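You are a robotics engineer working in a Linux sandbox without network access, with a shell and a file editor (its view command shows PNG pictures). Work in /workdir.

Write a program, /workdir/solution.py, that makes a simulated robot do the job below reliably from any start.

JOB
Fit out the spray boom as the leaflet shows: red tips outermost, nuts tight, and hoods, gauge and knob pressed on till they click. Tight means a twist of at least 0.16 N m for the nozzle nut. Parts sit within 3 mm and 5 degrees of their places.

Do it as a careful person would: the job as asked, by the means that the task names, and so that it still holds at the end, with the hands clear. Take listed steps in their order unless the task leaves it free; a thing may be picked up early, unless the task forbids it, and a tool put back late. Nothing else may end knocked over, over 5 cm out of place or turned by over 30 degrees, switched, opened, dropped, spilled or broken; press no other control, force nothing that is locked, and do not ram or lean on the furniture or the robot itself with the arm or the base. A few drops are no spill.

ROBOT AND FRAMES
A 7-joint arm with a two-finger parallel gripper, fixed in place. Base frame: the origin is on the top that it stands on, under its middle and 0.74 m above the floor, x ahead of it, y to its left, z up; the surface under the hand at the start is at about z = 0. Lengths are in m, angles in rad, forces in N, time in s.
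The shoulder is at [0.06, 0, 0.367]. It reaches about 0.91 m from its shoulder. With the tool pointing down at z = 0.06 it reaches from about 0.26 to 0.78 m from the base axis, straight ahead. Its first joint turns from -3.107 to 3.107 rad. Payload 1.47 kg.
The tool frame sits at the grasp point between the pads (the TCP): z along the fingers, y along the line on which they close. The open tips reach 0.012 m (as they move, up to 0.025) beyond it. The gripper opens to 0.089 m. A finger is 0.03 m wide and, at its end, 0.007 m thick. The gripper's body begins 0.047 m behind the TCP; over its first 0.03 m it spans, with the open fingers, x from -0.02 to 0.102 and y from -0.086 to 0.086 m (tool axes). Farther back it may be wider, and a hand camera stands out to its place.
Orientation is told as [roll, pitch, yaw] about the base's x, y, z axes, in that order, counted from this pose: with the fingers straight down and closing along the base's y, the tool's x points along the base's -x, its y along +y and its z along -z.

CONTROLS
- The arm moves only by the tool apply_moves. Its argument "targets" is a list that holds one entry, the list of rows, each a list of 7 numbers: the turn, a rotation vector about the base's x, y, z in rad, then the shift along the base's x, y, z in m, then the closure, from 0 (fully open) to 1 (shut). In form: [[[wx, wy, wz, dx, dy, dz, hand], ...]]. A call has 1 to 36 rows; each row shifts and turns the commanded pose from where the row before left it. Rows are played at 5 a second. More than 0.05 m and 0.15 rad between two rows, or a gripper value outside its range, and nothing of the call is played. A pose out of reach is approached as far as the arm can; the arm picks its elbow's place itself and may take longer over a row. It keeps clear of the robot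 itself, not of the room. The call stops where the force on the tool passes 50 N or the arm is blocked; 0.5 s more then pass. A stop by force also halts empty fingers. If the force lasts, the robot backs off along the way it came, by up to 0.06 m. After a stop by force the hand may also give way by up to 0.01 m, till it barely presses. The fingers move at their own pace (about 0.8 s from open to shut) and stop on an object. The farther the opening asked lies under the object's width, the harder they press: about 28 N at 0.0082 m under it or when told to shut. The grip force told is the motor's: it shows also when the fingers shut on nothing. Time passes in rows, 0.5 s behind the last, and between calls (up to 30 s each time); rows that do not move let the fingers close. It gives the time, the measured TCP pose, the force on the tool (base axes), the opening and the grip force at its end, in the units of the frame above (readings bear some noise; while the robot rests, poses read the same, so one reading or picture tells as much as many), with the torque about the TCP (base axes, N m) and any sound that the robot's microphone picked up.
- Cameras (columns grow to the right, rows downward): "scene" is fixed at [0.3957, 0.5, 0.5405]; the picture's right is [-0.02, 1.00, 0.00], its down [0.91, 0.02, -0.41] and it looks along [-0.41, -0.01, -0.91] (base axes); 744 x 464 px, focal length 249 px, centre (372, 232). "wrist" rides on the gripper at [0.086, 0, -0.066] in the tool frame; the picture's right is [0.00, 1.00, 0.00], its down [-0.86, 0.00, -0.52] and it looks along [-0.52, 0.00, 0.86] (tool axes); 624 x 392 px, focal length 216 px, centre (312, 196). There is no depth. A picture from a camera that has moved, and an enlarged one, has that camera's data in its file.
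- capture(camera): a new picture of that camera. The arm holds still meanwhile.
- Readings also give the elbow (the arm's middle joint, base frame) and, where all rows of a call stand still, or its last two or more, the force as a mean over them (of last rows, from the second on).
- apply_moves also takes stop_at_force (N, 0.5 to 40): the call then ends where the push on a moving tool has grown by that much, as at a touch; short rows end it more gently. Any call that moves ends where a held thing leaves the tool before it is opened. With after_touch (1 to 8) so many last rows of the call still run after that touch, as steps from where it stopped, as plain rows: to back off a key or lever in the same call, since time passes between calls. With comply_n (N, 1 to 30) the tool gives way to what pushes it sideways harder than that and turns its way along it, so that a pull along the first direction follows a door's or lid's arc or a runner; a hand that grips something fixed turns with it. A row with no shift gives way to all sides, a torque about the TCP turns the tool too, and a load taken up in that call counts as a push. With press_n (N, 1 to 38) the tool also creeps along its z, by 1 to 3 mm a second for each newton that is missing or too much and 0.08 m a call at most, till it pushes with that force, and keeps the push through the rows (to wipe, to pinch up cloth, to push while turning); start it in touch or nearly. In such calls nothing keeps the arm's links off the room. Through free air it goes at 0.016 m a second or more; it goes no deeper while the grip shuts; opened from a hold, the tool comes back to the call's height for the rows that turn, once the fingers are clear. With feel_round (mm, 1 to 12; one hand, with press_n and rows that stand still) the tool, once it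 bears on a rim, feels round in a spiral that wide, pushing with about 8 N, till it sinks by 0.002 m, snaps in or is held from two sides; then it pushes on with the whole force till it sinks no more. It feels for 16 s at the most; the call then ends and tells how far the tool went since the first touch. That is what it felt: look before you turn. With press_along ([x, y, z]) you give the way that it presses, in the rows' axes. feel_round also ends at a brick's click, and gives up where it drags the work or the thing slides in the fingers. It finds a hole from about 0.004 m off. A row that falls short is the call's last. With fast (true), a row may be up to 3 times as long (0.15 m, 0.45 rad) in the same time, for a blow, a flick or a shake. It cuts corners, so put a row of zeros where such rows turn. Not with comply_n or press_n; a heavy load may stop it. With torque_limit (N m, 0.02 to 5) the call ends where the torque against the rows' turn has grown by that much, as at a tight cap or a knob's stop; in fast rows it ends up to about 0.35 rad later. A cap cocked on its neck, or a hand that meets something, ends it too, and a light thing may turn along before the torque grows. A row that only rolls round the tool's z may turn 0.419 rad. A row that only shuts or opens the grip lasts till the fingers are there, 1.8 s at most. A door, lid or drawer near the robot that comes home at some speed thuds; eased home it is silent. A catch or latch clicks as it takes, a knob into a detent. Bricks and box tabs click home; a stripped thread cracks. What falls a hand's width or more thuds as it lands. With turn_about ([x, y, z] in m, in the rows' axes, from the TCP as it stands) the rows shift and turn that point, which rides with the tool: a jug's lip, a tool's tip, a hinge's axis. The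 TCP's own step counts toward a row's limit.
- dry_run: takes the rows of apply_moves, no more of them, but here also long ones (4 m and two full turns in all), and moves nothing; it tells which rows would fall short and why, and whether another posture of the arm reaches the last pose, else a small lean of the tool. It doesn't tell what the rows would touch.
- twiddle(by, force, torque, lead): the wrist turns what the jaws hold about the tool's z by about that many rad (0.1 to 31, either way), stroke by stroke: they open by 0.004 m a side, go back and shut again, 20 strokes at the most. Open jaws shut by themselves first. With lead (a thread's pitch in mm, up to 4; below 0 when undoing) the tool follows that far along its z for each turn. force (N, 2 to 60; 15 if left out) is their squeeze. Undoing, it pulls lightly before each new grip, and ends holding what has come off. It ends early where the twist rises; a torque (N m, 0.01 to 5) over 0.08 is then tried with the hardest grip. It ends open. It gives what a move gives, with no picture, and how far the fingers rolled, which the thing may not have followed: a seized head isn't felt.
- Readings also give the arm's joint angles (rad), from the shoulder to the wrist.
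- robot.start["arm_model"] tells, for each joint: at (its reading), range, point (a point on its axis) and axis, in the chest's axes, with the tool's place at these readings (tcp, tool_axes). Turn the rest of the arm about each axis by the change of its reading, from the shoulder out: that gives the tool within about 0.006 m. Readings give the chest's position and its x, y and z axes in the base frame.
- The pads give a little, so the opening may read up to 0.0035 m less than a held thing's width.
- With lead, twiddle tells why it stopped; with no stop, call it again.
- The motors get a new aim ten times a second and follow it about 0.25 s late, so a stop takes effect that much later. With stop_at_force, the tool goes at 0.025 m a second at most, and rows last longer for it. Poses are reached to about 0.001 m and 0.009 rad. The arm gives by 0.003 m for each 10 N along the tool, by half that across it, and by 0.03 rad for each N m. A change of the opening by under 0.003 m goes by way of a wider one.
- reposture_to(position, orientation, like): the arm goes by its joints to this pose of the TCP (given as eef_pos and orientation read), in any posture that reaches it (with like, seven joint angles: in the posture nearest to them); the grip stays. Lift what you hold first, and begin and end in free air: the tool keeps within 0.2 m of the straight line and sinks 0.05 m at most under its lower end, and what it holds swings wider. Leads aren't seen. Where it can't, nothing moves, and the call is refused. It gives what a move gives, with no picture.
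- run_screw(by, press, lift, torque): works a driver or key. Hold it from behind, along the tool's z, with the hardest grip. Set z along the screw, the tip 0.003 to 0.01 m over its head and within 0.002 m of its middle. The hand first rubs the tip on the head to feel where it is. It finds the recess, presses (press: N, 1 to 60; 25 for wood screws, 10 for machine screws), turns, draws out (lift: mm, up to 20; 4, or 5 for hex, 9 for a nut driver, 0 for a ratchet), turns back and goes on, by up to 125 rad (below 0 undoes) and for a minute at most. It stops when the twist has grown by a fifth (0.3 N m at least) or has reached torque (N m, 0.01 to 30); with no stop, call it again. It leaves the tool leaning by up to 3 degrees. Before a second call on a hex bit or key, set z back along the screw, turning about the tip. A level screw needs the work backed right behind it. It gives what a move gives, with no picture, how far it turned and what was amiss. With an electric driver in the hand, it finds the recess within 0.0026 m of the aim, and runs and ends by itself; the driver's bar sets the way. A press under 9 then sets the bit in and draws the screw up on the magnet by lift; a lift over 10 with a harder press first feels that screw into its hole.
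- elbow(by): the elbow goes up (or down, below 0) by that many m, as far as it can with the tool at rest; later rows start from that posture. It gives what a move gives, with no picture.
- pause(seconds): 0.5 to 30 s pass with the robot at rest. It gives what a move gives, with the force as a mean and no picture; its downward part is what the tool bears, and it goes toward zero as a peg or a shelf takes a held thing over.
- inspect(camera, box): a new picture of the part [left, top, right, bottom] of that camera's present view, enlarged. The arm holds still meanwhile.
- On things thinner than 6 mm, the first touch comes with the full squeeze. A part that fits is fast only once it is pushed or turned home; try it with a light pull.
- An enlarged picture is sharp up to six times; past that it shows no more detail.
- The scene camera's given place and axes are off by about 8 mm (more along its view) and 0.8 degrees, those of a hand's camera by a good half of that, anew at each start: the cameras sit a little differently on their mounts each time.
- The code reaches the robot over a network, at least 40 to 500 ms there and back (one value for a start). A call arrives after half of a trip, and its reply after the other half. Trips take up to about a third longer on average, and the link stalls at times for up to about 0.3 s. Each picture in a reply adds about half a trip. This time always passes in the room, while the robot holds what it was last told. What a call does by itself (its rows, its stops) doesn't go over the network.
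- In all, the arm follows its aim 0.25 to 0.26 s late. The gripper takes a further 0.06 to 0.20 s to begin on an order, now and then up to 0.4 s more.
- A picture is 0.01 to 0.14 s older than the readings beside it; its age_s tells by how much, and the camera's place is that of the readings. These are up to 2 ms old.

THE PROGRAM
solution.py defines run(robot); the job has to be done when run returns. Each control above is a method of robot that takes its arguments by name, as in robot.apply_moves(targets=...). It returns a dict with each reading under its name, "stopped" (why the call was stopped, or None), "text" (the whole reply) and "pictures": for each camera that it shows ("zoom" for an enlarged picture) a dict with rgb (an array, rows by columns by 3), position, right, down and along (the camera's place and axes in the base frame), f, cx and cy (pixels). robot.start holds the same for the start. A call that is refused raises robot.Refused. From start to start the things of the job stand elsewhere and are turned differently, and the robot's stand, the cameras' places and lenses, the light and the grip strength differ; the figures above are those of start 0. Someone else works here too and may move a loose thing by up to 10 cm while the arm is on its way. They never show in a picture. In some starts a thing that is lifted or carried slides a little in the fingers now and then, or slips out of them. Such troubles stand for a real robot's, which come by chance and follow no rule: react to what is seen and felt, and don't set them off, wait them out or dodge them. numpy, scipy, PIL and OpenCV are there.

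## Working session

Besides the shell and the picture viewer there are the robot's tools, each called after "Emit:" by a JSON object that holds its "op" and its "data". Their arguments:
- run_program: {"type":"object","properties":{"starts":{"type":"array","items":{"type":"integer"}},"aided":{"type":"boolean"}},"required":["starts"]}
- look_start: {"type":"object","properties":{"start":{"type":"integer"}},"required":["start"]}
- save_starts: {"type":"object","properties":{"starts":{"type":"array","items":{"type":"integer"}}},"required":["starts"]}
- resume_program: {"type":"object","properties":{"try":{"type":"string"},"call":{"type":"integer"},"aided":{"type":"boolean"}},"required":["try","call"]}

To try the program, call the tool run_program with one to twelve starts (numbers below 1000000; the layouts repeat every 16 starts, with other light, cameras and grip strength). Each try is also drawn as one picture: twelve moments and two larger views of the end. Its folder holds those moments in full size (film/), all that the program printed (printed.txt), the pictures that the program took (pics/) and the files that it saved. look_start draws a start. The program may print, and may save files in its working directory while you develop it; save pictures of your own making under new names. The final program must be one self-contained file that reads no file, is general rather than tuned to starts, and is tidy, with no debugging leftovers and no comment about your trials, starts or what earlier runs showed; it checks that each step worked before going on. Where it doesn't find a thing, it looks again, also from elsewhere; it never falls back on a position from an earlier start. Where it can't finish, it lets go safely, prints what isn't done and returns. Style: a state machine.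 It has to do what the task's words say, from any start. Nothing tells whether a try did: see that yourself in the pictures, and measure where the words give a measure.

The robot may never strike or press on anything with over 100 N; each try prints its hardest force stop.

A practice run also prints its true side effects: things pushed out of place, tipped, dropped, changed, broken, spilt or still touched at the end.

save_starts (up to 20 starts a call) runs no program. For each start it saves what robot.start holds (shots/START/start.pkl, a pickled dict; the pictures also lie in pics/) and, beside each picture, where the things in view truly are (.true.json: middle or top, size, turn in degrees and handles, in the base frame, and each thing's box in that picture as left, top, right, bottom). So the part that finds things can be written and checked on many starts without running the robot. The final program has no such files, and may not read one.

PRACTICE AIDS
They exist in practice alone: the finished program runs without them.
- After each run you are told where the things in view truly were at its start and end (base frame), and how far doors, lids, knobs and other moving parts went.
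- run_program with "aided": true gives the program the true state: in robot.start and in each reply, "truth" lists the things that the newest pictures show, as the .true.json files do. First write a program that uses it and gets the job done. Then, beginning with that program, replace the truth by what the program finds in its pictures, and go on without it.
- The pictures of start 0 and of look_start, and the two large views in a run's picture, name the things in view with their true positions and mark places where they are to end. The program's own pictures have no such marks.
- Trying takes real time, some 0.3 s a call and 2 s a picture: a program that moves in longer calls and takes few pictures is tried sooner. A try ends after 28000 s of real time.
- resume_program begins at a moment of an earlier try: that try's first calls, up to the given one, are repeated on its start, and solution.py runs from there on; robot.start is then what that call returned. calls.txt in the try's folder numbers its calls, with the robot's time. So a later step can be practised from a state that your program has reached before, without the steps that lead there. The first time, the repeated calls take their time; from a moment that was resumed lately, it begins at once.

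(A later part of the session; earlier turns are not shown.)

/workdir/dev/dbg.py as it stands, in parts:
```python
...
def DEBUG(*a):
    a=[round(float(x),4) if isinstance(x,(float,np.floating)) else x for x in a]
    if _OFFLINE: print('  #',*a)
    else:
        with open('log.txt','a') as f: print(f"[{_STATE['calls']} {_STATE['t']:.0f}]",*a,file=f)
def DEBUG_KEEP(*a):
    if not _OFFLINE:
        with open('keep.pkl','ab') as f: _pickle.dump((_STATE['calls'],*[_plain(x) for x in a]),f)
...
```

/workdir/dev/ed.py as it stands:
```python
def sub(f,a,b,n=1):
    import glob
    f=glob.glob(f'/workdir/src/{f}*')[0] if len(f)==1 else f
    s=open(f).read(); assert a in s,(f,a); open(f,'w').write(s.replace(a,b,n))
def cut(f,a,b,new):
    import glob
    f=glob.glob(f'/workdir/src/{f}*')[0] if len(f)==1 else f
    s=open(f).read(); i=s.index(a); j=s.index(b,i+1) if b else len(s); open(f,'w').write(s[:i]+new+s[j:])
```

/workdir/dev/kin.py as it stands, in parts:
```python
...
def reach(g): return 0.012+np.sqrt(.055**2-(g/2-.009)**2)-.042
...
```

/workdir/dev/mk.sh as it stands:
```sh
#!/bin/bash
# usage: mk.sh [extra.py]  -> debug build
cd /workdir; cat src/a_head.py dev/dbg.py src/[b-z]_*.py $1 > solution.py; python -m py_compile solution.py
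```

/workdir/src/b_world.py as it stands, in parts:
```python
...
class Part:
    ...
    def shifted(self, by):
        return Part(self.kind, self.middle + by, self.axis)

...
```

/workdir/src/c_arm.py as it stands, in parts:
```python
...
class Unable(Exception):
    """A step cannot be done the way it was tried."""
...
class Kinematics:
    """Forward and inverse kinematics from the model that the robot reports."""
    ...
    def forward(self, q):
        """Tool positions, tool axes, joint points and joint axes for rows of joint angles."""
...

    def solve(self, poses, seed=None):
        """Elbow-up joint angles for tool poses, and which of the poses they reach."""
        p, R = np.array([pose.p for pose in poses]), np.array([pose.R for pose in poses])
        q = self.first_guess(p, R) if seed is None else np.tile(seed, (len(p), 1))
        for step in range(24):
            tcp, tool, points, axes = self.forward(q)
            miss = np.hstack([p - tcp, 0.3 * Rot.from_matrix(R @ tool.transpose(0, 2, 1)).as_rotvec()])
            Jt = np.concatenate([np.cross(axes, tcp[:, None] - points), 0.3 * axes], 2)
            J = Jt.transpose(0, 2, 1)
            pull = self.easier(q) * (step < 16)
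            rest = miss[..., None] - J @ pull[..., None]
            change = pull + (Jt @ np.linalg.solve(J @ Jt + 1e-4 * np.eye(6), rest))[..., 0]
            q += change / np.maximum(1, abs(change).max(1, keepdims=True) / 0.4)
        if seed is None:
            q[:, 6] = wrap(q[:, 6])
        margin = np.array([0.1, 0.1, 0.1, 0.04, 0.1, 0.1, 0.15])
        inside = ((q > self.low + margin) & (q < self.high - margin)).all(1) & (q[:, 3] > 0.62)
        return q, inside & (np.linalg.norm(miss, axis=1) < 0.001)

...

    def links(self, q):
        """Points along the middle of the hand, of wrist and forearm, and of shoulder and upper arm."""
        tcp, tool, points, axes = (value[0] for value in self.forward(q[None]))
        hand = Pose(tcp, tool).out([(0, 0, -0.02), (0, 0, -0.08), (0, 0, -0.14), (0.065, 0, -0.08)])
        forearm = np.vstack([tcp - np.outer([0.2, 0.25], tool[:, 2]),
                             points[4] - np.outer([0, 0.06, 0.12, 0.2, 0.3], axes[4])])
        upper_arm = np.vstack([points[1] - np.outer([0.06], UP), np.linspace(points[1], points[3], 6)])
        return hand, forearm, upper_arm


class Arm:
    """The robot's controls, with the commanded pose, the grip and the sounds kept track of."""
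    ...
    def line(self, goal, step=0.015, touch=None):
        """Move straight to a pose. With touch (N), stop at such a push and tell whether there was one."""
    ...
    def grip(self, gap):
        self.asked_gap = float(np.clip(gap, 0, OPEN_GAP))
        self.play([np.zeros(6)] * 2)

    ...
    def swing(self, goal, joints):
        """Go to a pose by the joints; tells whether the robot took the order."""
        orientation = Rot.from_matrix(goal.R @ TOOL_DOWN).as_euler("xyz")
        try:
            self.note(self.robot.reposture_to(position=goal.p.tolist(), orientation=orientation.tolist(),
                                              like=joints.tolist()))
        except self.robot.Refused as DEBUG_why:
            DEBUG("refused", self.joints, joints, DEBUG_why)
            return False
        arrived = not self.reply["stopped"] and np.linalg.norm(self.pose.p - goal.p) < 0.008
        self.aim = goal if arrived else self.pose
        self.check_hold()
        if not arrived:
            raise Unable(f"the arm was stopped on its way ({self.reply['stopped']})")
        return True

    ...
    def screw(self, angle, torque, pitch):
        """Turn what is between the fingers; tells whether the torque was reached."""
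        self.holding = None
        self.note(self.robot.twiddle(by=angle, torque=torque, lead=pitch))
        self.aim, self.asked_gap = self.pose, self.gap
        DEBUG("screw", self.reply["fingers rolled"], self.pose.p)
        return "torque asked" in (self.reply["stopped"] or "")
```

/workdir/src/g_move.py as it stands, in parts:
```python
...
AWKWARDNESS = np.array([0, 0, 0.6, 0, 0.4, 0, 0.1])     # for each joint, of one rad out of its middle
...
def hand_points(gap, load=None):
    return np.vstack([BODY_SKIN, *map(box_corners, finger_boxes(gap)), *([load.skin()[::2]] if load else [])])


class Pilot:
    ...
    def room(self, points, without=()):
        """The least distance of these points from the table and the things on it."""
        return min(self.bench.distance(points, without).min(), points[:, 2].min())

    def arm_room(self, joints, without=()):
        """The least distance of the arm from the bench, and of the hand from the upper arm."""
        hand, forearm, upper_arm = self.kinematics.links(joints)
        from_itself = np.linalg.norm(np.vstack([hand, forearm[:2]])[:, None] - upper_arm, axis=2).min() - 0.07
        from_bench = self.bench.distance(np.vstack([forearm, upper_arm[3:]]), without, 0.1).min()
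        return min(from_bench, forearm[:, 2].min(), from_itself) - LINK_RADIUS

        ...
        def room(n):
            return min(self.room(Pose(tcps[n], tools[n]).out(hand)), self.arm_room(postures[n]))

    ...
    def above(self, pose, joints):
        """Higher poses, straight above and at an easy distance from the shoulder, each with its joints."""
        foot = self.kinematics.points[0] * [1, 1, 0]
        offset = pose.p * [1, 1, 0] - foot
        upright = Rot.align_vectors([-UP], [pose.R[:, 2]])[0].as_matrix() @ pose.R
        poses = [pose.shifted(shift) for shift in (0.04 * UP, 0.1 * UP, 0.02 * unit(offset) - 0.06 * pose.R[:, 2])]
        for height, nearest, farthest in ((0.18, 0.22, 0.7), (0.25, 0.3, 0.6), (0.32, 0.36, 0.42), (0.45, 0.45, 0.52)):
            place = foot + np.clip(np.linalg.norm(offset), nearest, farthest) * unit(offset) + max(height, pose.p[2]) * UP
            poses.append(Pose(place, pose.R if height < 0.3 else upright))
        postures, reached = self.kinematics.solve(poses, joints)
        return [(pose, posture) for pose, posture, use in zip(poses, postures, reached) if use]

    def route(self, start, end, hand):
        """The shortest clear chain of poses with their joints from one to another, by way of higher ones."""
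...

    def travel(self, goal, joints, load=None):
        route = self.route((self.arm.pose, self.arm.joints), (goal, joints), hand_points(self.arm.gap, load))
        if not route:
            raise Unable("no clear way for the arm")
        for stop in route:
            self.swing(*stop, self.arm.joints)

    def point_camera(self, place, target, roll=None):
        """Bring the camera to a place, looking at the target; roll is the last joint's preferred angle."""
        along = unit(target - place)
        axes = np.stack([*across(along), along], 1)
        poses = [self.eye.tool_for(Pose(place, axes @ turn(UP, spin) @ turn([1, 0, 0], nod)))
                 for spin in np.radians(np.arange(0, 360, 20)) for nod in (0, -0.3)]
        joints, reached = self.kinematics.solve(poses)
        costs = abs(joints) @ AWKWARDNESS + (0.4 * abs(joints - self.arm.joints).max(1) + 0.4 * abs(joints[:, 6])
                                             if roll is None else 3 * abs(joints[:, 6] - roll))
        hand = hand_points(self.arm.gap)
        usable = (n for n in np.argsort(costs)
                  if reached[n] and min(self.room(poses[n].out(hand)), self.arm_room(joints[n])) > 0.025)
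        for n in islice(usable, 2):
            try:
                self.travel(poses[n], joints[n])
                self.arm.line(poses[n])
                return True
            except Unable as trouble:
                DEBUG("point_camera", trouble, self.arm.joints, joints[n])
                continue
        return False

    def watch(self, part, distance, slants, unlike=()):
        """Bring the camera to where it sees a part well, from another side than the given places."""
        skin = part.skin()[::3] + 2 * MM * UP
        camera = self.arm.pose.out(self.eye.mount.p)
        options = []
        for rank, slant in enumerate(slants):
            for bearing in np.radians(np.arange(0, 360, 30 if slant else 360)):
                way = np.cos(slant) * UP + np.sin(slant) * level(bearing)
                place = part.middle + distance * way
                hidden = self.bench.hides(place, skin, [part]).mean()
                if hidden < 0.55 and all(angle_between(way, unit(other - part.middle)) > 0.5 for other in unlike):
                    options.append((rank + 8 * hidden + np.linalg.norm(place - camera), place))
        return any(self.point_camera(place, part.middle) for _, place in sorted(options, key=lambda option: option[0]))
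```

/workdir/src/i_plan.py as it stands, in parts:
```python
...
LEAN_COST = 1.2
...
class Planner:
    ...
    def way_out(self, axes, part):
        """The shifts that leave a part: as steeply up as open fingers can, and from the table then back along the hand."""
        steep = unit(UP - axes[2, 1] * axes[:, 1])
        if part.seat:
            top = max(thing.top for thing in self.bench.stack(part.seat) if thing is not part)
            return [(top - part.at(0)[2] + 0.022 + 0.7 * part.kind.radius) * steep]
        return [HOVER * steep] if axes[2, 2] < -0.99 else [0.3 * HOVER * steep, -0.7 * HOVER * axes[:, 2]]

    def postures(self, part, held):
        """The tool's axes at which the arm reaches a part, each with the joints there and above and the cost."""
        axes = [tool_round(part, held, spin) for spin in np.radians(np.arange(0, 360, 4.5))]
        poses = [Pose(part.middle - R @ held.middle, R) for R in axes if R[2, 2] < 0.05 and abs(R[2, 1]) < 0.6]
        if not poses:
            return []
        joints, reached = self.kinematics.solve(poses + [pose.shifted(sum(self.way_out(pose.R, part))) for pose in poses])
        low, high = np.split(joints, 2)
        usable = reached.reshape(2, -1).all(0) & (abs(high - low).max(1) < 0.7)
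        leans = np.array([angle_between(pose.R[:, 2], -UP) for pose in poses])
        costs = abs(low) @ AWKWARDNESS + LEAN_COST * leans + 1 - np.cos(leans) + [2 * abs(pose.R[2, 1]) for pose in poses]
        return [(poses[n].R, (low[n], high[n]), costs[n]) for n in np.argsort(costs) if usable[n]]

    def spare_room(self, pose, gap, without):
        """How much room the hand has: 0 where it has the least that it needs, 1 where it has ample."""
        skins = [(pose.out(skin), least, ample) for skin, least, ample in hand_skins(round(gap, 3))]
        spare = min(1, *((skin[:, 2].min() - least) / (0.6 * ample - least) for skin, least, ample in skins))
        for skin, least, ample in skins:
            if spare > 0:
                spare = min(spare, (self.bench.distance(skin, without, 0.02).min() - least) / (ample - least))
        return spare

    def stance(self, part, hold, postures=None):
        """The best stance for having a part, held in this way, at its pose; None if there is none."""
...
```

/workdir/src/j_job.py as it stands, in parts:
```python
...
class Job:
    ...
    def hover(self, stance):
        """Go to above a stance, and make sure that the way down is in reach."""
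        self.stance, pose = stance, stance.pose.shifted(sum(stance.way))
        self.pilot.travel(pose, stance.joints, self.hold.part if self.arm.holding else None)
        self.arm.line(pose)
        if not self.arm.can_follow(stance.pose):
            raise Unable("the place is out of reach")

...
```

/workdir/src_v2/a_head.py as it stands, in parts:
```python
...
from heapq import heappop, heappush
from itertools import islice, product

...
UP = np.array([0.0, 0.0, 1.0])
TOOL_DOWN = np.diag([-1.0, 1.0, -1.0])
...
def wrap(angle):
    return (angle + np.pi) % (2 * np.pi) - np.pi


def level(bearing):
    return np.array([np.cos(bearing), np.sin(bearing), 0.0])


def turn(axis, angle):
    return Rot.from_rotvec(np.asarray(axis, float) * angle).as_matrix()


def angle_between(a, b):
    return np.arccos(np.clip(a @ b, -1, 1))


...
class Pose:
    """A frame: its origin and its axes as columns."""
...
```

Emit:
{"op": "run_program", "data": {"starts": [120,121,118,122], "aided": true}}

```text
start 120: the program ran to its end; ended at 1536 s after 794 calls; force stops 0; side effects: none; picture: runs/018_start120/film.png
truly, at the start (base frame, m): gauze strainer middle [0.274, 0.669, 0.013], turned -81.0 degrees; red spray tip middle [0.214, 0.386, 0.01], turned 156.0 degrees; gauze strainer middle [0.066, 0.654, 0.013], turned -170.0 degrees; blue spray tip middle [0.206, 0.432, 0.01], turned 120.0 degrees; gauze strainer middle [0.353, 0.548, 0.013], turned -132.0 degrees; blue spray tip middle [0.182, -0.02, 0.01], turned 73.0 degrees; gauze strainer middle [0.232, 0.496, 0.013], turned -7.0 degrees; red spray tip middle [0.06, 0.328, 0.01], turned -173.0 degrees; nozzle nut middle [0.235, 0.571, 0.011], turned 24.0 degrees; drift hood middle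 [0.468, 0.696, 0.025], turned 152.0 degrees; nozzle nut middle [0.199, 0.659, 0.011], turned -170.0 degrees; drift hood middle [0.357, 0.649, 0.025], turned -67.0 degrees; nozzle nut middle [0.182, -0.211, 0.011], turned -103.0 degrees; drift hood middle [0.391, -0.147, 0.025], turned -146.0 degrees; nozzle nut middle [0.235, -0.062, 0.011], turned 3.0 degrees; drift hood middle [0.289, -0.142, 0.025], turned 69.0 degrees
truly, at the end (base frame, m): red spray tip middle [0.281, 0.069, 0.077], turned 93.0 degrees; blue spray tip middle [0.281, 0.349, 0.077], turned 176.0 degrees; blue spray tip middle [0.28, 0.209, 0.077], turned 132.0 degrees; red spray tip middle [0.28, 0.489, 0.077], turned 164.0 degrees; nozzle nut middle [0.28, 0.489, 0.069], turned -12.0 degrees; drift hood middle [0.28, 0.349, 0.068], turned 152.0 degrees; nozzle nut middle [0.28, 0.349, 0.068], turned 118.0 degrees; drift hood middle [0.28, 0.489, 0.068], turned -66.0 degrees; nozzle nut middle [0.28, 0.209, 0.069], turned 4.0 degrees; drift hood middle [0.28, 0.209, 0.068], turned -77.0 degrees; nozzle nut middle [0.28, 0.069, 0.068], turned -56.0 degrees; drift hood middle [0.28, 0.069, 0.068], turned 131.0 degrees; pressure gauge middle [0.28, 0.279, 0.064], turned -75.0 degrees; tap knob middle [0.36, 0.279, 0.065], turned 160.0 degrees; boom pipe middle [0.343, 0.279, 0.041], turned -90.0 degrees; leaflet middle [0.578, 0.397, 0.133], turned -89.0 degrees
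[205] held off strainer [ 3.7 -1.1  0.1] 7
[390] nudges blue tip 2
[771] nudges knob 2
The boom is fitted out.

start 121: the program ran to its end; ended at 891 s after 536 calls; force stops 0; side effects: none; picture: runs/018_start121/film.png
truly, at the start (base frame, m): gauze strainer middle [0.42, 0.471, 0.013], turned 169.0 degrees; red spray tip middle [0.46, 0.199, 0.01], turned -53.0 degrees; gauze strainer middle [0.422, 0.359, 0.013], turned -154.0 degrees; blue spray tip middle [0.475, 0.396, 0.01], turned -6.0 degrees; gauze strainer middle [0.539, 0.414, 0.013], turned -80.0 degrees; blue spray tip middle [0.195, -0.248, 0.01], turned -178.0 degrees; gauze strainer middle [0.366, 0.292, 0.013], turned -104.0 degrees; nozzle nut middle [0.548, 0.297, 0.011], turned 47.0 degrees; drift hood middle [0.774, 0.312, 0.025], turned 13.0 degrees; nozzle nut middle [0.379, 0.149, 0.011], turned 13.0 degrees; drift hood middle [0.737, 0.208, 0.025], turned -150.0 degrees; nozzle nut middle [0.095, -0.307, 0.011], turned 31.0 degrees; drift hood middle [0.4, -0.299, 0.025], turned -103.0 degrees; nozzle nut middle [0.274, -0.289, 0.011], turned 98.0 degrees; drift hood middle [0.059, -0.236, 0.025], turned -51.0 degrees; pressure gauge middle [0.242, 0.196, 0.018], turned -97.0 degrees
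truly, at the end (base frame, m): gauze strainer middle [0.347, 0.02, 0.06], turned -121.0 degrees; blue spray tip middle [0.347, 0.021, 0.077], turned -115.0 degrees; red spray tip middle [0.248, -0.078, 0.077], turned -48.0 degrees; nozzle nut middle [0.548, 0.297, 0.011], turned 47.0 degrees; drift hood middle [0.774, 0.312, 0.025], turned 13.0 degrees; nozzle nut middle [0.446, 0.12, 0.069], turned 90.0 degrees; drift hood middle [0.737, 0.208, 0.025], turned -150.0 degrees; nozzle nut middle [0.095, -0.307, 0.011], turned 31.0 degrees; drift hood middle [0.4, -0.299, 0.025], turned -103.0 degrees; nozzle nut middle [0.248, -0.078, 0.071], turned 107.0 degrees; drift hood middle [0.059, -0.236, 0.025], turned -51.0 degrees; tap knob middle [0.23, -0.17, 0.01], turned 109.0 degrees; boom pipe middle [0.441, 0.026, 0.041], turned -135.0 degrees; leaflet middle [0.6, -0.116, 0.133], turned -137.0 degrees
pick: the part is not between the fingers
[129] forget strainer [0.539 0.414 0.012]
[144] held off strainer [-0.9 -0.3  1.8] 1
[181] held off strainer [-1.6 -0.2  1.2] 2
tighten: the arm did not get there (None)
recover: the arm did not get there (None)
recover: the arm did not get there (None)
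recover: the arm did not get there (None)
recover: the arm did not get there (None)
recover: the arm did not get there (None)
recover: the arm did not get there (None)
recover: the arm did not get there (None)
recover: the arm did not get there (None)
recover: the arm did not get there (None)
recover: the arm did not get there (None)
recover: the arm did not get there (None)
recover: the arm did not get there (None)
recover: the arm did not get there (None)
recover: the arm did not get there (None)
recover: the arm did not get there (None)
recover: the arm did not get there (None)
recover: the arm did not get there (None)
recover: the arm did not get there (None)
recover: the arm did not get there (None)
recover: the arm did not get there (None)
recover: the arm did not get there (None)
recover: the arm did not get there (None)
recover: the arm did not get there (None)
recover: the arm did not get there (None)
recover: the arm did not get there (None)
recover: the arm did not get there (None)
recover: the arm did not get there (None)
finish: the arm did not get there (None)
Not done: nut on nozzle 1, nut on nozzle 2, nut on nozzle 4, hood on nozzle 1, hood on nozzle 2, hood on nozzle 3, hood on nozzle 4, gauge on tee, knob on tap

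start 118: the program ran to its end; ended at 1437 s after 827 calls; force stops 0; side effects: none; picture: runs/018_start118/film.png
truly, at the start (base frame, m): gauze strainer middle [0.594, 0.248, 0.013], turned -33.0 degrees; red spray tip middle [0.375, -0.024, 0.01], turned -54.0 degrees; gauze strainer middle [0.294, 0.194, 0.013], turned 58.0 degrees; blue spray tip middle [0.405, 0.005, 0.01], turned -168.0 degrees; gauze strainer middle [0.457, 0.073, 0.013], turned 1.0 degrees; blue spray tip middle [0.123, -0.373, 0.01], turned 142.0 degrees; gauze strainer middle [0.481, 0.238, 0.013], turned 97.0 degrees; red spray tip middle [0.205, 0.044, 0.01], turned 107.0 degrees; nozzle nut middle [0.786, 0.015, 0.011], turned 27.0 degrees; drift hood middle [0.514, 0.157, 0.025], turned 90.0 degrees; nozzle nut middle [0.799, 0.137, 0.011], turned 156.0 degrees; drift hood middle [0.638, 0.121, 0.025], turned 158.0 degrees; nozzle nut middle [0.122, -0.29, 0.011], turned 143.0 degrees; drift hood middle [0.199, -0.364, 0.025], turned 139.0 degrees; nozzle nut middle [0.012, -0.344, 0.011], turned -32.0 degrees; drift hood middle [0.365, -0.482, 0.025], turned 18.0 degrees
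truly, at the end (base frame, m): blue spray tip middle [0.409, -0.057, 0.077], turned -131.0 degrees; blue spray tip middle [0.311, -0.155, 0.077], turned -173.0 degrees; red spray tip middle [0.212, -0.255, 0.077], turned 31.0 degrees; drift hood middle [0.41, -0.057, 0.068], turned 66.0 degrees; nozzle nut middle [0.41, -0.057, 0.068], turned 34.0 degrees; drift hood middle [0.508, 0.042, 0.068], turned 149.0 degrees; nozzle nut middle [0.212, -0.255, 0.068], turned 106.0 degrees; drift hood middle [0.212, -0.255, 0.068], turned 164.0 degrees; nozzle nut middle [0.311, -0.156, 0.068], turned -57.0 degrees; drift hood middle [0.311, -0.156, 0.068], turned 45.0 degrees; pressure gauge middle [0.36, -0.106, 0.064], turned 61.0 degrees; tap knob middle [0.417, -0.163, 0.065], turned -42.0 degrees; boom pipe middle [0.405, -0.151, 0.041], turned -135.0 degrees; leaflet middle [0.592, -0.323, 0.133], turned -129.0 degrees
[209] nudges strainer 9
[663] changed hood False
[667] forget hood [ 0.365 -0.482  0.025]
carry: no clear way for the arm
The boom is fitted out.

start 122: the program ran to its end; ended at 827 s after 563 calls; force stops 0; side effects: none; picture: runs/018_start122/film.png
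truly, at the start (base frame, m): gauze strainer middle [0.323, 0.682, 0.013], turned -33.0 degrees; red spray tip middle [0.099, 0.249, 0.01], turned -66.0 degrees; gauze strainer middle [0.454, 0.563, 0.013], turned -17.0 degrees; blue spray tip middle [0.284, 0.034, 0.01], turned 134.0 degrees; gauze strainer middle [0.271, 0.499, 0.013], turned -22.0 degrees; blue spray tip middle [0.272, -0.036, 0.01], turned 6.0 degrees; gauze strainer middle [0.241, 0.324, 0.013], turned -19.0 degrees; red spray tip middle [0.136, 0.261, 0.01], turned 137.0 degrees; nozzle nut middle [0.155, 0.522, 0.011], turned 106.0 degrees; drift hood middle [0.396, 0.564, 0.025], turned -1.0 degrees; nozzle nut middle [0.389, 0.485, 0.011], turned -12.0 degrees; drift hood middle [0.039, 0.481, 0.025], turned -5.0 degrees; nozzle nut middle [0.212, -0.267, 0.011], turned 158.0 degrees; drift hood middle [0.337, -0.126, 0.025], turned 23.0 degrees; nozzle nut middle [0.52, -0.132, 0.011], turned -174.0 degrees; drift hood middle [0.379, -0.229, 0.025], turned -62.0 degrees
truly, at the end (base frame, m): red spray tip middle [0.013, 0.212, 0.008], turned -65.0 degrees; gauze strainer middle [0.33, 0.39, 0.06], turned -26.0 degrees; red spray tip middle [0.33, 0.39, 0.077], turned 106.0 degrees; nozzle nut middle [0.155, 0.522, 0.011], turned 106.0 degrees; drift hood middle [0.396, 0.564, 0.025], turned -1.0 degrees; nozzle nut middle [0.389, 0.485, 0.011], turned -12.0 degrees; drift hood middle [0.039, 0.481, 0.025], turned -5.0 degrees; nozzle nut middle [0.212, -0.267, 0.011], turned 158.0 degrees; drift hood middle [0.337, -0.126, 0.025], turned 23.0 degrees; nozzle nut middle [0.52, -0.132, 0.011], turned -174.0 degrees; drift hood middle [0.379, -0.229, 0.025], turned -62.0 degrees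; pressure gauge middle [0.124, 0.375, 0.018], turned 80.0 degrees; tap knob middle [0.457, 0.078, 0.01], turned -95.0 degrees
[264] changed red tip False
[267] forget red tip [0.099 0.249 0.01 ]
Not done: red tip on nozzle 1, blue tip on nozzle 2, blue tip on nozzle 3, nut on nozzle 1, nut on nozzle 2, nut on nozzle 3, nut on nozzle 4, hood on nozzle 1, hood on nozzle 2, hood on nozzle 3, hood on nozzle 4, gauge on tee, knob on tap
```

View /workdir/runs/018_start122/film.png

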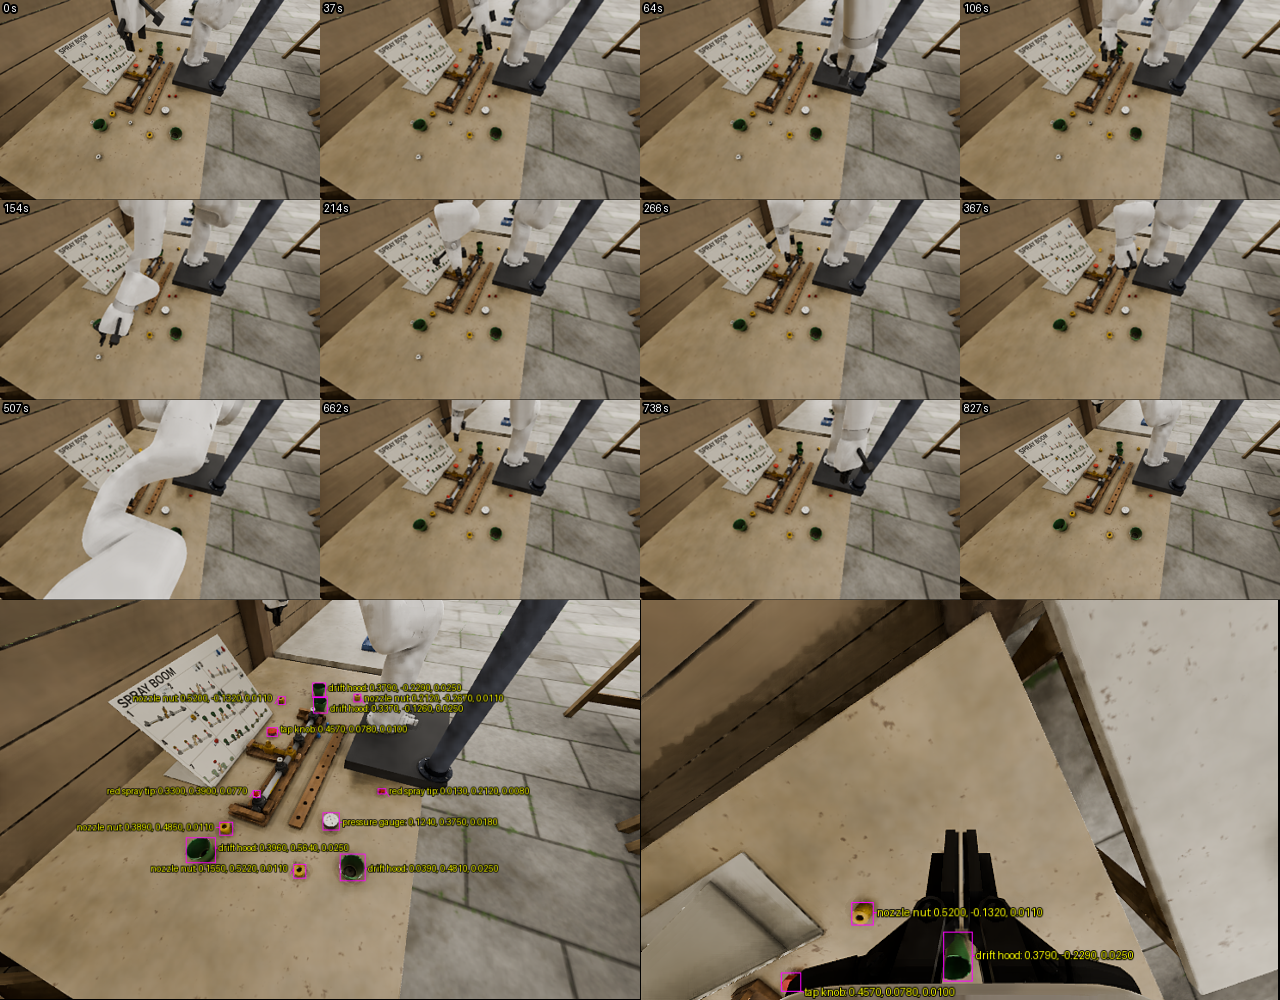

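```bash
cd /workdir && grep -h refused runs/018_*/log.txt | cut -c1-330 | head -8; grep -n -B14 -A6 -m1 "did not get there" runs/018_start121/log.txt | cut -c1-200; grep -h "  >" runs/018_*/log.txt | sed 's/^[^>]*>//; s/row [0-9.]\+/N/g' | sort | uniq -c | cut -c1-250
```

```text
[763 1360] refused [-2.302  0.62   1.761  2.594  2.313 -0.873 -2.327] [-1.4992 -0.3328 -0.      2.6134  0.0002  0.861  -0.007 ] it found no way there; nothing moved
[764 1360] refused [-2.302  0.62   1.761  2.594  2.313 -0.873 -2.327] [-1.9006  0.1436  0.8805  2.6037  1.1566 -0.006  -1.167 ] it found no way there; nothing moved
[26 40] refused [ 1.424 -0.302  0.033  2.536  0.243  1.225 -0.038] [-2.9305 -0.4202  0.0236  2.6917 -0.3558  1.2046  1.5944] it found no way there; nothing moved
[31 50] refused [-2.864 -0.421 -0.04   2.69  -0.379  1.215  1.614] [ 1.7759 -0.2162 -0.0122  2.5279  0.1926  0.6243 -0.6508] it found no way there; nothing moved
[43 70] refused [-1.34  -0.438 -0.051  2.609  0.091  1.075 -0.201] [-1.4823 -1.1839  0.0098  2.9797  0.1006  1.4591 -0.2609] it found no way there; nothing moved
[44 70] refused [-1.34  -0.438 -0.051  2.609  0.091  1.075 -0.201] [-1.4111 -0.8109 -0.0206  2.7943  0.0958  1.2671 -0.2309] it found no way there; nothing moved
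[46 72] refused [-1.531 -0.808  0.087  2.791  0.173  1.274 -0.302] [-1.4823 -1.1839  0.0098  2.9797  0.1006  1.4591 -0.2609] it found no way there; nothing moved
[50 75] refused [-1.534 -1.178  0.058  2.976  0.143  1.463 -0.307] [-1.4122 -0.7871 -0.0084  2.8273  0.1009  1.2111 -0.2262] it found no way there; nothing moved
368-[494 727] foot 0.07 0.0703 [0.6623 0.3858] [-0.2, 0.6, 0.1]
369-[495 730] foot 0.0635 0.0644 [0.0623 0.2858] [0.2, -0.4, -0.4]
370-[496 731] foot 0.0555 0.0643 [ 0.2623 -0.0142] [0.1, -0.2, -0.6]
371-[496 731] == release
372-[498 734] == check
373-[499 734] fit nut 1 [ 0.2479 -0.0782  0.075 ] 0.8586 err [-0.1 -0.2 -0. ] tilt 0/0
374-[499 734] judge [ 0.3977 -0.333  -2.5171] 0.3937
375-[499 734] == fasten
376-[499 734] == tighten
377-[505 796]   > twiddle the arm was blocked (arm near the robot's body); the commanded pose is now the measured one None
378-[505 796] screw 6.789 [ 0.2477 -0.0787  0.0932]
379-[506 859] screw 6.423 [ 0.2482 -0.0779  0.0896]
380-[507 866]   > twiddle the arm was blocked (arm near the robot's body); the commanded pose is now the measured one None
381-[507 866] screw 0.0 [ 0.2487 -0.078   0.0896]
382:[508 867] TROUBLE Unable('the arm did not get there (None)') [ 0.2486 -0.0779  0.0906] 0.0413
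383-[508 867] == recover
384-[509 868] TROUBLE Unable('the arm did not get there (None)') [ 0.2487 -0.0779  0.0906] 0.0413
385-[509 868] == recover
386-[510 869] TROUBLE Unable('the arm did not get there (None)') [ 0.2488 -0.0781  0.0976] 0.0413
387-[510 869] == recover
388-[511 870] TROUBLE Unable('the arm did not get there (None)') [ 0.2488 -0.0781  0.0975] 0.0413
     12  apply_moves None snap
      6  apply_moves stopped in N: the held thing left the tool; the commanded pose is now the measured one None
      2  twiddle the arm was blocked (arm near the robot's body); the commanded pose is now the measured one None
      9  twiddle the twist at the wrist rose to the torque asked for None
```

```bash
cd /workdir && cat > dev/x1.py <<'E'


def run(robot):
    a=Arm(robot)
    def show(t): print(t,a.joints.round(2),a.pose.p,a.reply.get('stopped'),a.reply.get('strokes'),a.reply.get('fingers rolled'),a.reply['t'])
    show('start'); print(list(robot.start))
    for by in (.5,1,2,3):
        a.screw(by,.25,2); show(by)
E
dev/mk.sh dev/x1.py; sed -n 498,508p runs/018_start121/calls.txt; grep -n -B12 -A3 -m1 "refused" runs/018_start1{18,20}/log.txt | cut -c1-220 | head -50
```

```text
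498 737.2 s dry_run
499 738.3 s apply_moves
500 741.7 s apply_moves
501 795.8 s twiddle
502 859.0 s twiddle
503 866.2 s twiddle
504 867.1 s apply_moves
505 868.0 s apply_moves
506 869.0 s apply_moves
507 869.8 s apply_moves
508 870.7 s apply_moves
runs/018_start118/log.txt-615-[750 1340] == plan
runs/018_start118/log.txt-616-[750 1340] plan knob 0.4295
runs/018_start118/log.txt-617-[750 1340] PLAN knob -> tap tilt 0->0 slant 0 foot [0.  0.  8.5] hc 0.08 lean 0 play 12 cost 0.35
runs/018_start118/log.txt-618-[750 1340] == approach
runs/018_start118/log.txt-619-[756 1348] fit knob 1 [ 0.2047 -0.1706  0.01  ] 0.7288 err [-0.3 -0.6 -0. ] tilt 0/0
runs/018_start118/log.txt-620-[757 1348] == pick
runs/018_start118/log.txt-621-[758 1352] pick miss [ 0.113  -0.0291  0.0836]
runs/018_start118/log.txt-622-[759 1354] gap 0.0356 0.0365 [ 0.113  -0.0291  0.1836]
runs/018_start118/log.txt-623-[760 1356] == carry
runs/018_start118/log.txt-624-[760 1356] TROUBLE Unable('no clear way for the arm') [ 0.2036 -0.1693  0.0835] 0.0356
runs/018_start118/log.txt-625-[760 1356] == recover
runs/018_start118/log.txt-626-[761 1358] == carry
runs/018_start118/log.txt:627:[763 1360] refused [-2.302  0.62   1.761  2.594  2.313 -0.873 -2.327] [-1.4992 -0.3328 -0.      2.6134  0.0002  0.861  -0.007 ] it found no way there; nothing moved
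runs/018_start118/log.txt-628-[764 1360] refused [-2.302  0.62   1.761  2.594  2.313 -0.873 -2.327] [-1.9006  0.1436  0.8805  2.6037  1.1566 -0.006  -1.167 ] it found no way there; nothing moved
runs/018_start118/log.txt-629-[770 1368] == set_down
runs/018_start118/log.txt-630-[772 1374] == release
--
runs/018_start120/log.txt-3-[16 27] calibrate [  0.57   3.29   3.77  -8.18  -1.67   1.35 280.07 279.74  -1.26] [(9, 0.08), (8, 0.03), (8, 0.07), (8, 0.09), (8, 0.02)]
runs/018_start120/log.txt-4-[16 27] == survey
runs/018_start120/log.txt-5-[22 35] leaflet [0.204 0.114 0.02 ] 0.4593
runs/018_start120/log.txt-6-[22 35] search [-0.26 -0.1   0.02] 1474 [2, 2, 2, 4, 1, 1, 1]
runs/018_start120/log.txt-7-[22 35] search [-0.22 -0.14  0.02] 1463 [2, 2, 2, 4, 1, 1, 1]
runs/018_start120/log.txt-8-[25 40] search [-0.3  -0.06  0.02] 1426 [2, 2, 2, 4, 1, 1, 1]
runs/018_start120/log.txt-9-[25 40] search [-0.28 -0.16  0.02] 1421 [2, 2, 2, 4, 1, 1, 1]
runs/018_start120/log.txt-10-[25 40] search [-0.2  -0.08  0.02] 1418 [2, 2, 2, 4, 1, 1, 1]
runs/018_start120/log.txt-11-[25 40] search [-0.38 -0.12  0.02] 1397 [2, 2, 2, 4, 1, 1, 1]
runs/018_start120/log.txt-12-[25 40] point_camera no clear way for the arm [ 1.424 -0.302  0.033  2.536  0.243  1.225 -0.038] [ 2.9157 -0.1371  0.0027  2.384  -0.1461  1.262   1.7238]
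runs/018_start120/log.txt-13-[25 40] point_camera no clear way for the arm [ 1.424 -0.302  0.033  2.536  0.243  1.225 -0.038] [ 2.8933  0.0125 -0.001   2.2495 -0.1305  1.3236  2.0369]
runs/018_start120/log.txt-14-[25 40] point_camera no clear way for the arm [ 1.424 -0.302  0.033  2.536  0.243  1.225 -0.038] [ 2.9156  0.1088 -0.0035  2.165  -0.1544  1.3624 -2.7402]
runs/018_start120/log.txt:15:[26 40] refused [ 1.424 -0.302  0.033  2.536  0.243  1.225 -0.038] [-2.9305 -0.4202  0.0236  2.6917 -0.3558  1.2046  1.5944] it found no way there; nothing moved
runs/018_start120/log.txt-16-[30 50] search [-0.42 -0.16  0.02] 1375 [2, 2, 2, 4, 1, 1, 1]
runs/018_start120/log.txt-17-[30 50] search [-0.34 -0.16  0.02] 1373 [2, 2, 2, 4, 1, 1, 1]
runs/018_start120/log.txt-18-[31 50] refused [-2.864 -0.421 -0.04   2.69  -0.379  1.215  1.614] [ 1.7759 -0.2162 -0.0122  2.5279  0.1926  0.6243 -0.6508] it found no way there; nothing moved
```

Emit:
{"op": "resume_program", "data": {"try": "018_start121", "call": 504}}

```text
start 121: the program ran to its end; ended at 906 s after 4 calls; force stops 0; side effects: boom tip is still touched; picture: runs/019_start121/film.png
truly, at the start (base frame, m): gauze strainer middle [0.42, 0.471, 0.013], turned 169.0 degrees; red spray tip middle [0.46, 0.199, 0.01], turned -53.0 degrees; gauze strainer middle [0.422, 0.359, 0.013], turned -154.0 degrees; blue spray tip middle [0.475, 0.396, 0.01], turned -6.0 degrees; gauze strainer middle [0.539, 0.414, 0.013], turned -80.0 degrees; blue spray tip middle [0.195, -0.248, 0.01], turned -178.0 degrees; gauze strainer middle [0.366, 0.292, 0.013], turned -104.0 degrees; nozzle nut middle [0.548, 0.297, 0.011], turned 47.0 degrees; drift hood middle [0.774, 0.312, 0.025], turned 13.0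 degrees; nozzle nut middle [0.379, 0.149, 0.011], turned 13.0 degrees; drift hood middle [0.737, 0.208, 0.025], turned -150.0 degrees; nozzle nut middle [0.095, -0.307, 0.011], turned 31.0 degrees; drift hood middle [0.4, -0.299, 0.025], turned -103.0 degrees; nozzle nut middle [0.274, -0.289, 0.011], turned 98.0 degrees; drift hood middle [0.059, -0.236, 0.025], turned -51.0 degrees; pressure gauge middle [0.242, 0.196, 0.018], turned -97.0 degrees
truly, at the end (base frame, m): red spray tip middle [0.248, -0.077, 0.077], turned -116.0 degrees; nozzle nut middle [0.548, 0.297, 0.011], turned 47.0 degrees; drift hood middle [0.774, 0.312, 0.025], turned 13.0 degrees; nozzle nut middle [0.446, 0.121, 0.069], turned 73.0 degrees; drift hood middle [0.737, 0.208, 0.025], turned -150.0 degrees; nozzle nut middle [0.095, -0.307, 0.011], turned 31.0 degrees; drift hood middle [0.4, -0.299, 0.025], turned -103.0 degrees; nozzle nut middle [0.248, -0.077, 0.069], turned 91.0 degrees; drift hood middle [0.059, -0.236, 0.025], turned -51.0 degrees; tap knob middle [0.23, -0.17, 0.01], turned 109.0 degrees; boom pipe middle [0.441, 0.027, 0.041], turned -135.0 degrees; leaflet middle [0.6, -0.116, 0.133], turned -137.0 degrees
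start [-0.75 -0.28  0.56  3.13  0.65  0.3  -1.01] [ 0.253  -0.0793  0.1037] stopped in row 2: the arm was blocked (arm near the robot's body); the commanded pose is now the measured one None None 878.9
['stopped', 'text', 't', 'eef_pos', 'orientation', 'force', 'wrist_torque', 'finger_gap', 'gripper_force', 'joint angles', 'elbow', "joints allow a turn about the tool's z of", 'chest position', 'chest axes', 'stops so far', 'stopped in row 2', 'pictures', 'arm_model']
0.5 [-0.54 -0.3   0.28  3.16  0.43  0.29 -1.44] [ 0.25   -0.0764  0.1062] None 1 0.506 891.0
1 [-0.47 -0.3   0.16  3.17  0.33  0.28 -1.66] [ 0.2489 -0.076   0.1056] None 2 0.995 903.7
2 [-0.47 -0.3   0.16  3.17  0.33  0.28 -1.66] [ 0.2489 -0.076   0.1056] the wrist has no room to roll 0 0.0 904.9
3 [-0.47 -0.3   0.16  3.17  0.33  0.28 -1.66] [ 0.249  -0.076   0.1056] the wrist has no room to roll 0 0.0 905.9
```

```bash
cd /workdir && sed -n 492,498p runs/018_start121/calls.txt; cat > dev/x1.py <<'E'


def run(robot):
    a=Arm(robot); K=Kinematics(robot.start)
    def show(t): print(t,a.joints.round(2),a.pose.p,a.reply.get('stopped'),a.reply.get('strokes'),a.reply.get('fingers rolled'),a.reply['t'],a.reply.get("joints allow a turn about the tool's z of"))
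    show('start')
    R=turn(UP,-.39+np.pi)@TOOL_DOWN; p=np.array([.2479,-.0782,.15])
    for yaw in np.arange(0,6.3,.3):
        R=turn(UP,yaw)@TOOL_DOWN; q=K.solve([Pose(p,R)])[0][0]
        if abs(q[6])<.16: break
    print(q); print(a.swing(Pose(p,R),q)); show('swung')
    a.line(Pose(p,R)); show('still'); a.grip(.04); show('grip')
    a.line(Pose(p-.056*UP,R),step=.004,touch=4); show('down')
    for by in (1,2,3):
        a.screw(by,.25,2); show(by)
    a.line(a.aim.shifted(.05*UP)); show('up')
E
dev/mk.sh dev/x1.py
```

```text
492 730.6 s apply_moves
493 731.9 s apply_moves
494 734.1 s apply_moves
495 734.3 s inspect
496 736.2 s reposture_to
497 737.1 s apply_moves
498 737.2 s dry_run
```

Emit:
{"op": "resume_program", "data": {"try": "018_start121", "call": 495}}

```text
start 121: the program ran to its end; ended at 791 s after 8 calls; force stops 0; side effects: none; picture: runs/020_start121/film.png
truly, at the start (base frame, m): gauze strainer middle [0.42, 0.471, 0.013], turned 169.0 degrees; red spray tip middle [0.46, 0.199, 0.01], turned -53.0 degrees; gauze strainer middle [0.422, 0.359, 0.013], turned -154.0 degrees; blue spray tip middle [0.475, 0.396, 0.01], turned -6.0 degrees; gauze strainer middle [0.539, 0.414, 0.013], turned -80.0 degrees; blue spray tip middle [0.195, -0.248, 0.01], turned -178.0 degrees; gauze strainer middle [0.366, 0.292, 0.013], turned -104.0 degrees; nozzle nut middle [0.548, 0.297, 0.011], turned 47.0 degrees; drift hood middle [0.774, 0.312, 0.025], turned 13.0 degrees; nozzle nut middle [0.379, 0.149, 0.011], turned 13.0 degrees; drift hood middle [0.737, 0.208, 0.025], turned -150.0 degrees; nozzle nut middle [0.095, -0.307, 0.011], turned 31.0 degrees; drift hood middle [0.4, -0.299, 0.025], turned -103.0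 degrees; nozzle nut middle [0.274, -0.289, 0.011], turned 98.0 degrees; drift hood middle [0.059, -0.236, 0.025], turned -51.0 degrees; pressure gauge middle [0.242, 0.196, 0.018], turned -97.0 degrees
truly, at the end (base frame, m): red spray tip middle [0.248, -0.078, 0.077], turned -49.0 degrees; nozzle nut middle [0.548, 0.297, 0.011], turned 47.0 degrees; drift hood middle [0.774, 0.312, 0.025], turned 13.0 degrees; nozzle nut middle [0.446, 0.12, 0.069], turned 72.0 degrees; drift hood middle [0.737, 0.208, 0.025], turned -150.0 degrees; nozzle nut middle [0.095, -0.307, 0.011], turned 31.0 degrees; drift hood middle [0.4, -0.299, 0.025], turned -103.0 degrees; nozzle nut middle [0.248, -0.078, 0.073], turned 144.0 degrees; drift hood middle [0.059, -0.236, 0.025], turned -51.0 degrees; tap knob middle [0.23, -0.17, 0.01], turned 109.0 degrees; boom pipe middle [0.441, 0.026, 0.041], turned -135.0 degrees; leaflet middle [0.6, -0.116, 0.133], turned -137.0 degrees
start [-0.16 -0.56 -0.3   3.07 -0.26  0.74  0.03] [ 0.2491 -0.0778  0.1571] None None None 728.6 None
[-0.8512 -0.5977  0.5599  3.0786  0.5718  0.747   0.108 ]
True
swung [-1.9   0.46  1.79  2.75  2.35 -0.66  1.77] [ 0.2482 -0.0783  0.1506] None None None 733.0 None
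still [-1.9   0.46  1.79  2.75  2.35 -0.66  1.77] [ 0.2482 -0.0783  0.1504] None None None 733.9 [2.094, -1.222]
grip [-1.9   0.46  1.79  2.75  2.35 -0.66  1.77] [ 0.2482 -0.0784  0.1504] None None None 734.9 [2.094, -1.222]
down [-1.42  0.37  1.29  2.79  2.15 -0.43  1.98] [ 0.2474 -0.08    0.0941] None None None 738.4 [2.094, 0.0]
1 [-1.    0.22  0.76  2.7   2.65 -0.32  2.4 ] [ 0.247  -0.0792  0.0941] None 1 0.995 744.8 None
2 [-0.92  0.21  0.68  2.69  2.7  -0.32  2.23] [ 0.248  -0.0782  0.0945] None 3 2.007 766.0 None
3 [-0.85  0.21  0.59  2.68  2.76 -0.31  2.01] [ 0.2482 -0.078   0.0929] None 3 3.002 788.8 None
up [-1.65  0.04  1.29  2.66  3.06 -0.48  1.63] [ 0.2489 -0.0774  0.1431] None None None 790.5 [1.396, -3.316]
```

```bash
cd /workdir/dev && python - <<'E'
from ed import *
cut('c','    def solve(self, poses, seed=None):','    def links(self, q):','''    def solve(self, poses, seeds):
        """Joint angles for tool poses, near the seeds, and which of the poses they reach."""
        p, R = np.array([pose.p for pose in poses]), np.array([pose.R for pose in poses])
        q = seeds + np.zeros((len(poses), 7))
        for step in range(24):
            tcp, tool, points, axes = self.forward(q)
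            miss = np.hstack([p - tcp, 0.3 * Rot.from_matrix(R @ tool.transpose(0, 2, 1)).as_rotvec()])
            Jt = np.concatenate([np.cross(axes, tcp[:, None] - points), 0.3 * axes], 2)
            J = Jt.transpose(0, 2, 1)
            easing = -q * [0, 0, 0.5, 0, 0.1, 0, 0] + (q.clip(-FLIPPED, FLIPPED) - q) * [0, 0, 0, 0, 2, 0, 0]
            easing *= step < 16
            rest = miss[..., None] - J @ easing[..., None]
            change = easing + (Jt @ np.linalg.solve(J @ Jt + 1e-4 * np.eye(6), rest))[..., 0]
            q += change / np.maximum(1, abs(change).max(1, keepdims=True) / 0.4)
        return q, np.linalg.norm(miss, axis=1) < 0.001

    def within_limits(self, q):
        margin = np.array([0.4, 0.1, 0.1, 0.06, 0.1, 0.1, 0.15])
        return ((q > self.low + margin) & (q < self.high - margin)).all(1) & (q[:, 3] > 0.62)

    def postures(self, poses):
        """Pairs of a pose and elbow-up joint angles for it. Near the base the wrist may also be flipped over."""
        seeded = []
        for pose in poses:
            wrist = pose.p - 0.247 * pose.R[:, 2] - self.points[0]
            bearing, out = np.arctan2(wrist[1], wrist[0]), np.hypot(*wrist[:2])
            yaw = np.arctan2(pose.R[1, 0] + pose.R[0, 1], pose.R[0, 0] - pose.R[1, 1])
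            for flip in (0, -FLIPPED, FLIPPED) if out < 0.3 else (0,):
                shoulder, elbow = (np.interp(out + 0.15 * bool(flip), [0.15, 0.35, 0.75], angles)
                                   for angles in ([0.0, 0.1, 1.2], [2.9, 2.6, 1.0]))
                bend = (np.pi - shoulder - elbow) * np.cos(flip)
                seeded.append((pose, [bearing, shoulder, 0, elbow, flip, bend, wrap(bearing - yaw - flip)]))
        if not seeded:
            return []
        poses, seeds = zip(*seeded)
        q, reached = self.solve(poses, np.array(seeds))
        q[:, 6] = wrap(q[:, 6])
        return list(compress(zip(poses, q), reached & self.within_limits(q)))

    def onward(self, poses, joints):
        """Joint angles for poses that are come to from the given joint angles, and which of them can be used."""
        q, reached = self.solve(poses, joints)
        return q, reached & self.within_limits(q)

''')
sub('a','from itertools import islice, product','from itertools import compress, islice, product')
sub('g','''        postures, reached = self.kinematics.solve(poses, joints)
        return [(pose, posture) for pose, posture, use in zip(poses, postures, reached) if use]''','''        postures, usable = self.kinematics.onward(poses, joints)
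        return list(compress(zip(poses, postures), usable))''')
cut('g','        joints, reached = self.kinematics.solve(poses)\n','    def watch(','''
        def cost(option):
            joints = option[1]
            if roll is None:
                return abs(joints) @ AWKWARDNESS + 0.4 * abs(joints - self.arm.joints).max() + 0.4 * abs(joints[6])
            return abs(joints) @ AWKWARDNESS + 3 * abs(joints[6] - roll)

        hand = hand_points(self.arm.gap)
        usable = ((pose, joints) for pose, joints in sorted(self.kinematics.postures(poses), key=cost)
                  if min(self.room(pose.out(hand)), self.arm_room(joints)) > 0.025)
        for pose, joints in islice(usable, 2):
            if route := self.route_to(pose, joints):
                self.travel(route)
                return True
        return False

''')
cut('g','    def travel(self, goal, joints, load=None):','    def point_camera','''    def route_to(self, goal, joints, load=None):
        return self.route((self.arm.pose, self.arm.joints), (goal, joints), hand_points(self.arm.gap, load))

    def travel(self, route):
        if not route:
            raise Unable("no clear way for the arm")
        for stop in route:
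            self.swing(*stop, self.arm.joints)
        self.arm.line(route[-1][0])

''')
sub('j','''        self.pilot.travel(pose, stance.joints, self.hold.part if self.arm.holding else None)
        self.arm.line(pose)
''','''        self.pilot.travel(self.pilot.route_to(pose, stance.joints, self.hold.part if self.arm.holding else None))
''')
cut('i','        if not poses:\n            return []\n        joints, reached','    def spare_room','''        options = self.kinematics.postures(poses)
        if not options:
            return []
        poses, low = zip(*options)
        high, usable = self.kinematics.onward([pose.shifted(sum(self.way_out(pose.R, part))) for pose in poses], low)
        usable &= abs(high - low).max(1) < 0.7
        leans = np.array([angle_between(pose.R[:, 2], -UP) for pose in poses])
        costs = np.abs(low) @ AWKWARDNESS + LEAN_COST * leans + 1 - np.cos(leans) + [2 * abs(pose.R[2, 1]) for pose in poses]
        return [(poses[n].R, (low[n], high[n]), costs[n]) for n in np.argsort(costs) if usable[n]]

''')
sub('c','''        arrived = not self.reply''','''        DEBUG_SWING(joints, self.joints)
        arrived = not self.reply''')
open('dbg.py','a').write('''def DEBUG_SWING(a,b):
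    DEBUG_KEEP('swing',a,b)
    if abs(a-b).max()>.5: DEBUG('OTHER POSTURE',a.round(2),b.round(2))
''')
E
cd .. && cat > dev/x1.py <<'E'


def run(robot):
    a=Arm(robot); K=Kinematics(robot.start); out=open('map.txt','w')
    a.line(a.aim.shifted(.06*UP))
    def at(r,az,z,roll=0): return Pose(np.array([.06,0,z])+r*level(az),turn(UP,az+np.pi+roll)@TOOL_DOWN)
    for az in (1.0,.4,0,-.4,-.8,-1.2,-1.6):
        home=K.postures([at(.4,az,.33)])[0]
        for r,z in ((.29,.2),(.26,.2),(.235,.2),(.215,.2),(.225,.15),(.3,.33)):
            if az>.9 and z<.2: continue
            ps=[(p,q) for p,q in K.postures([at(r,az,z)]) if abs(q[4])<1]+[(p,q) for p,q in K.postures([at(r,az,z,1.5)]) if abs(q[4])>2 and r==.215]
            for p,q in ps:
                if abs(a.joints-q).max()>1: a.swing(*home)
                ok=a.swing(p,q); P=K.forward(q[None])[2][0]; d=[round(float(np.linalg.norm(P[i][:2]-[-.106,.168])),3) for i in (2,3)]
                print(az,r,z,q.round(2),d,'REFUSED' if not ok else 'ok %.2f'%abs(a.joints-q).max() if abs(a.joints-q).max()<.4 else a.joints.round(2),file=out,flush=True)
        a.swing(*home)
E
dev/mk.sh dev/x1.py
```

```text
(no output)
```

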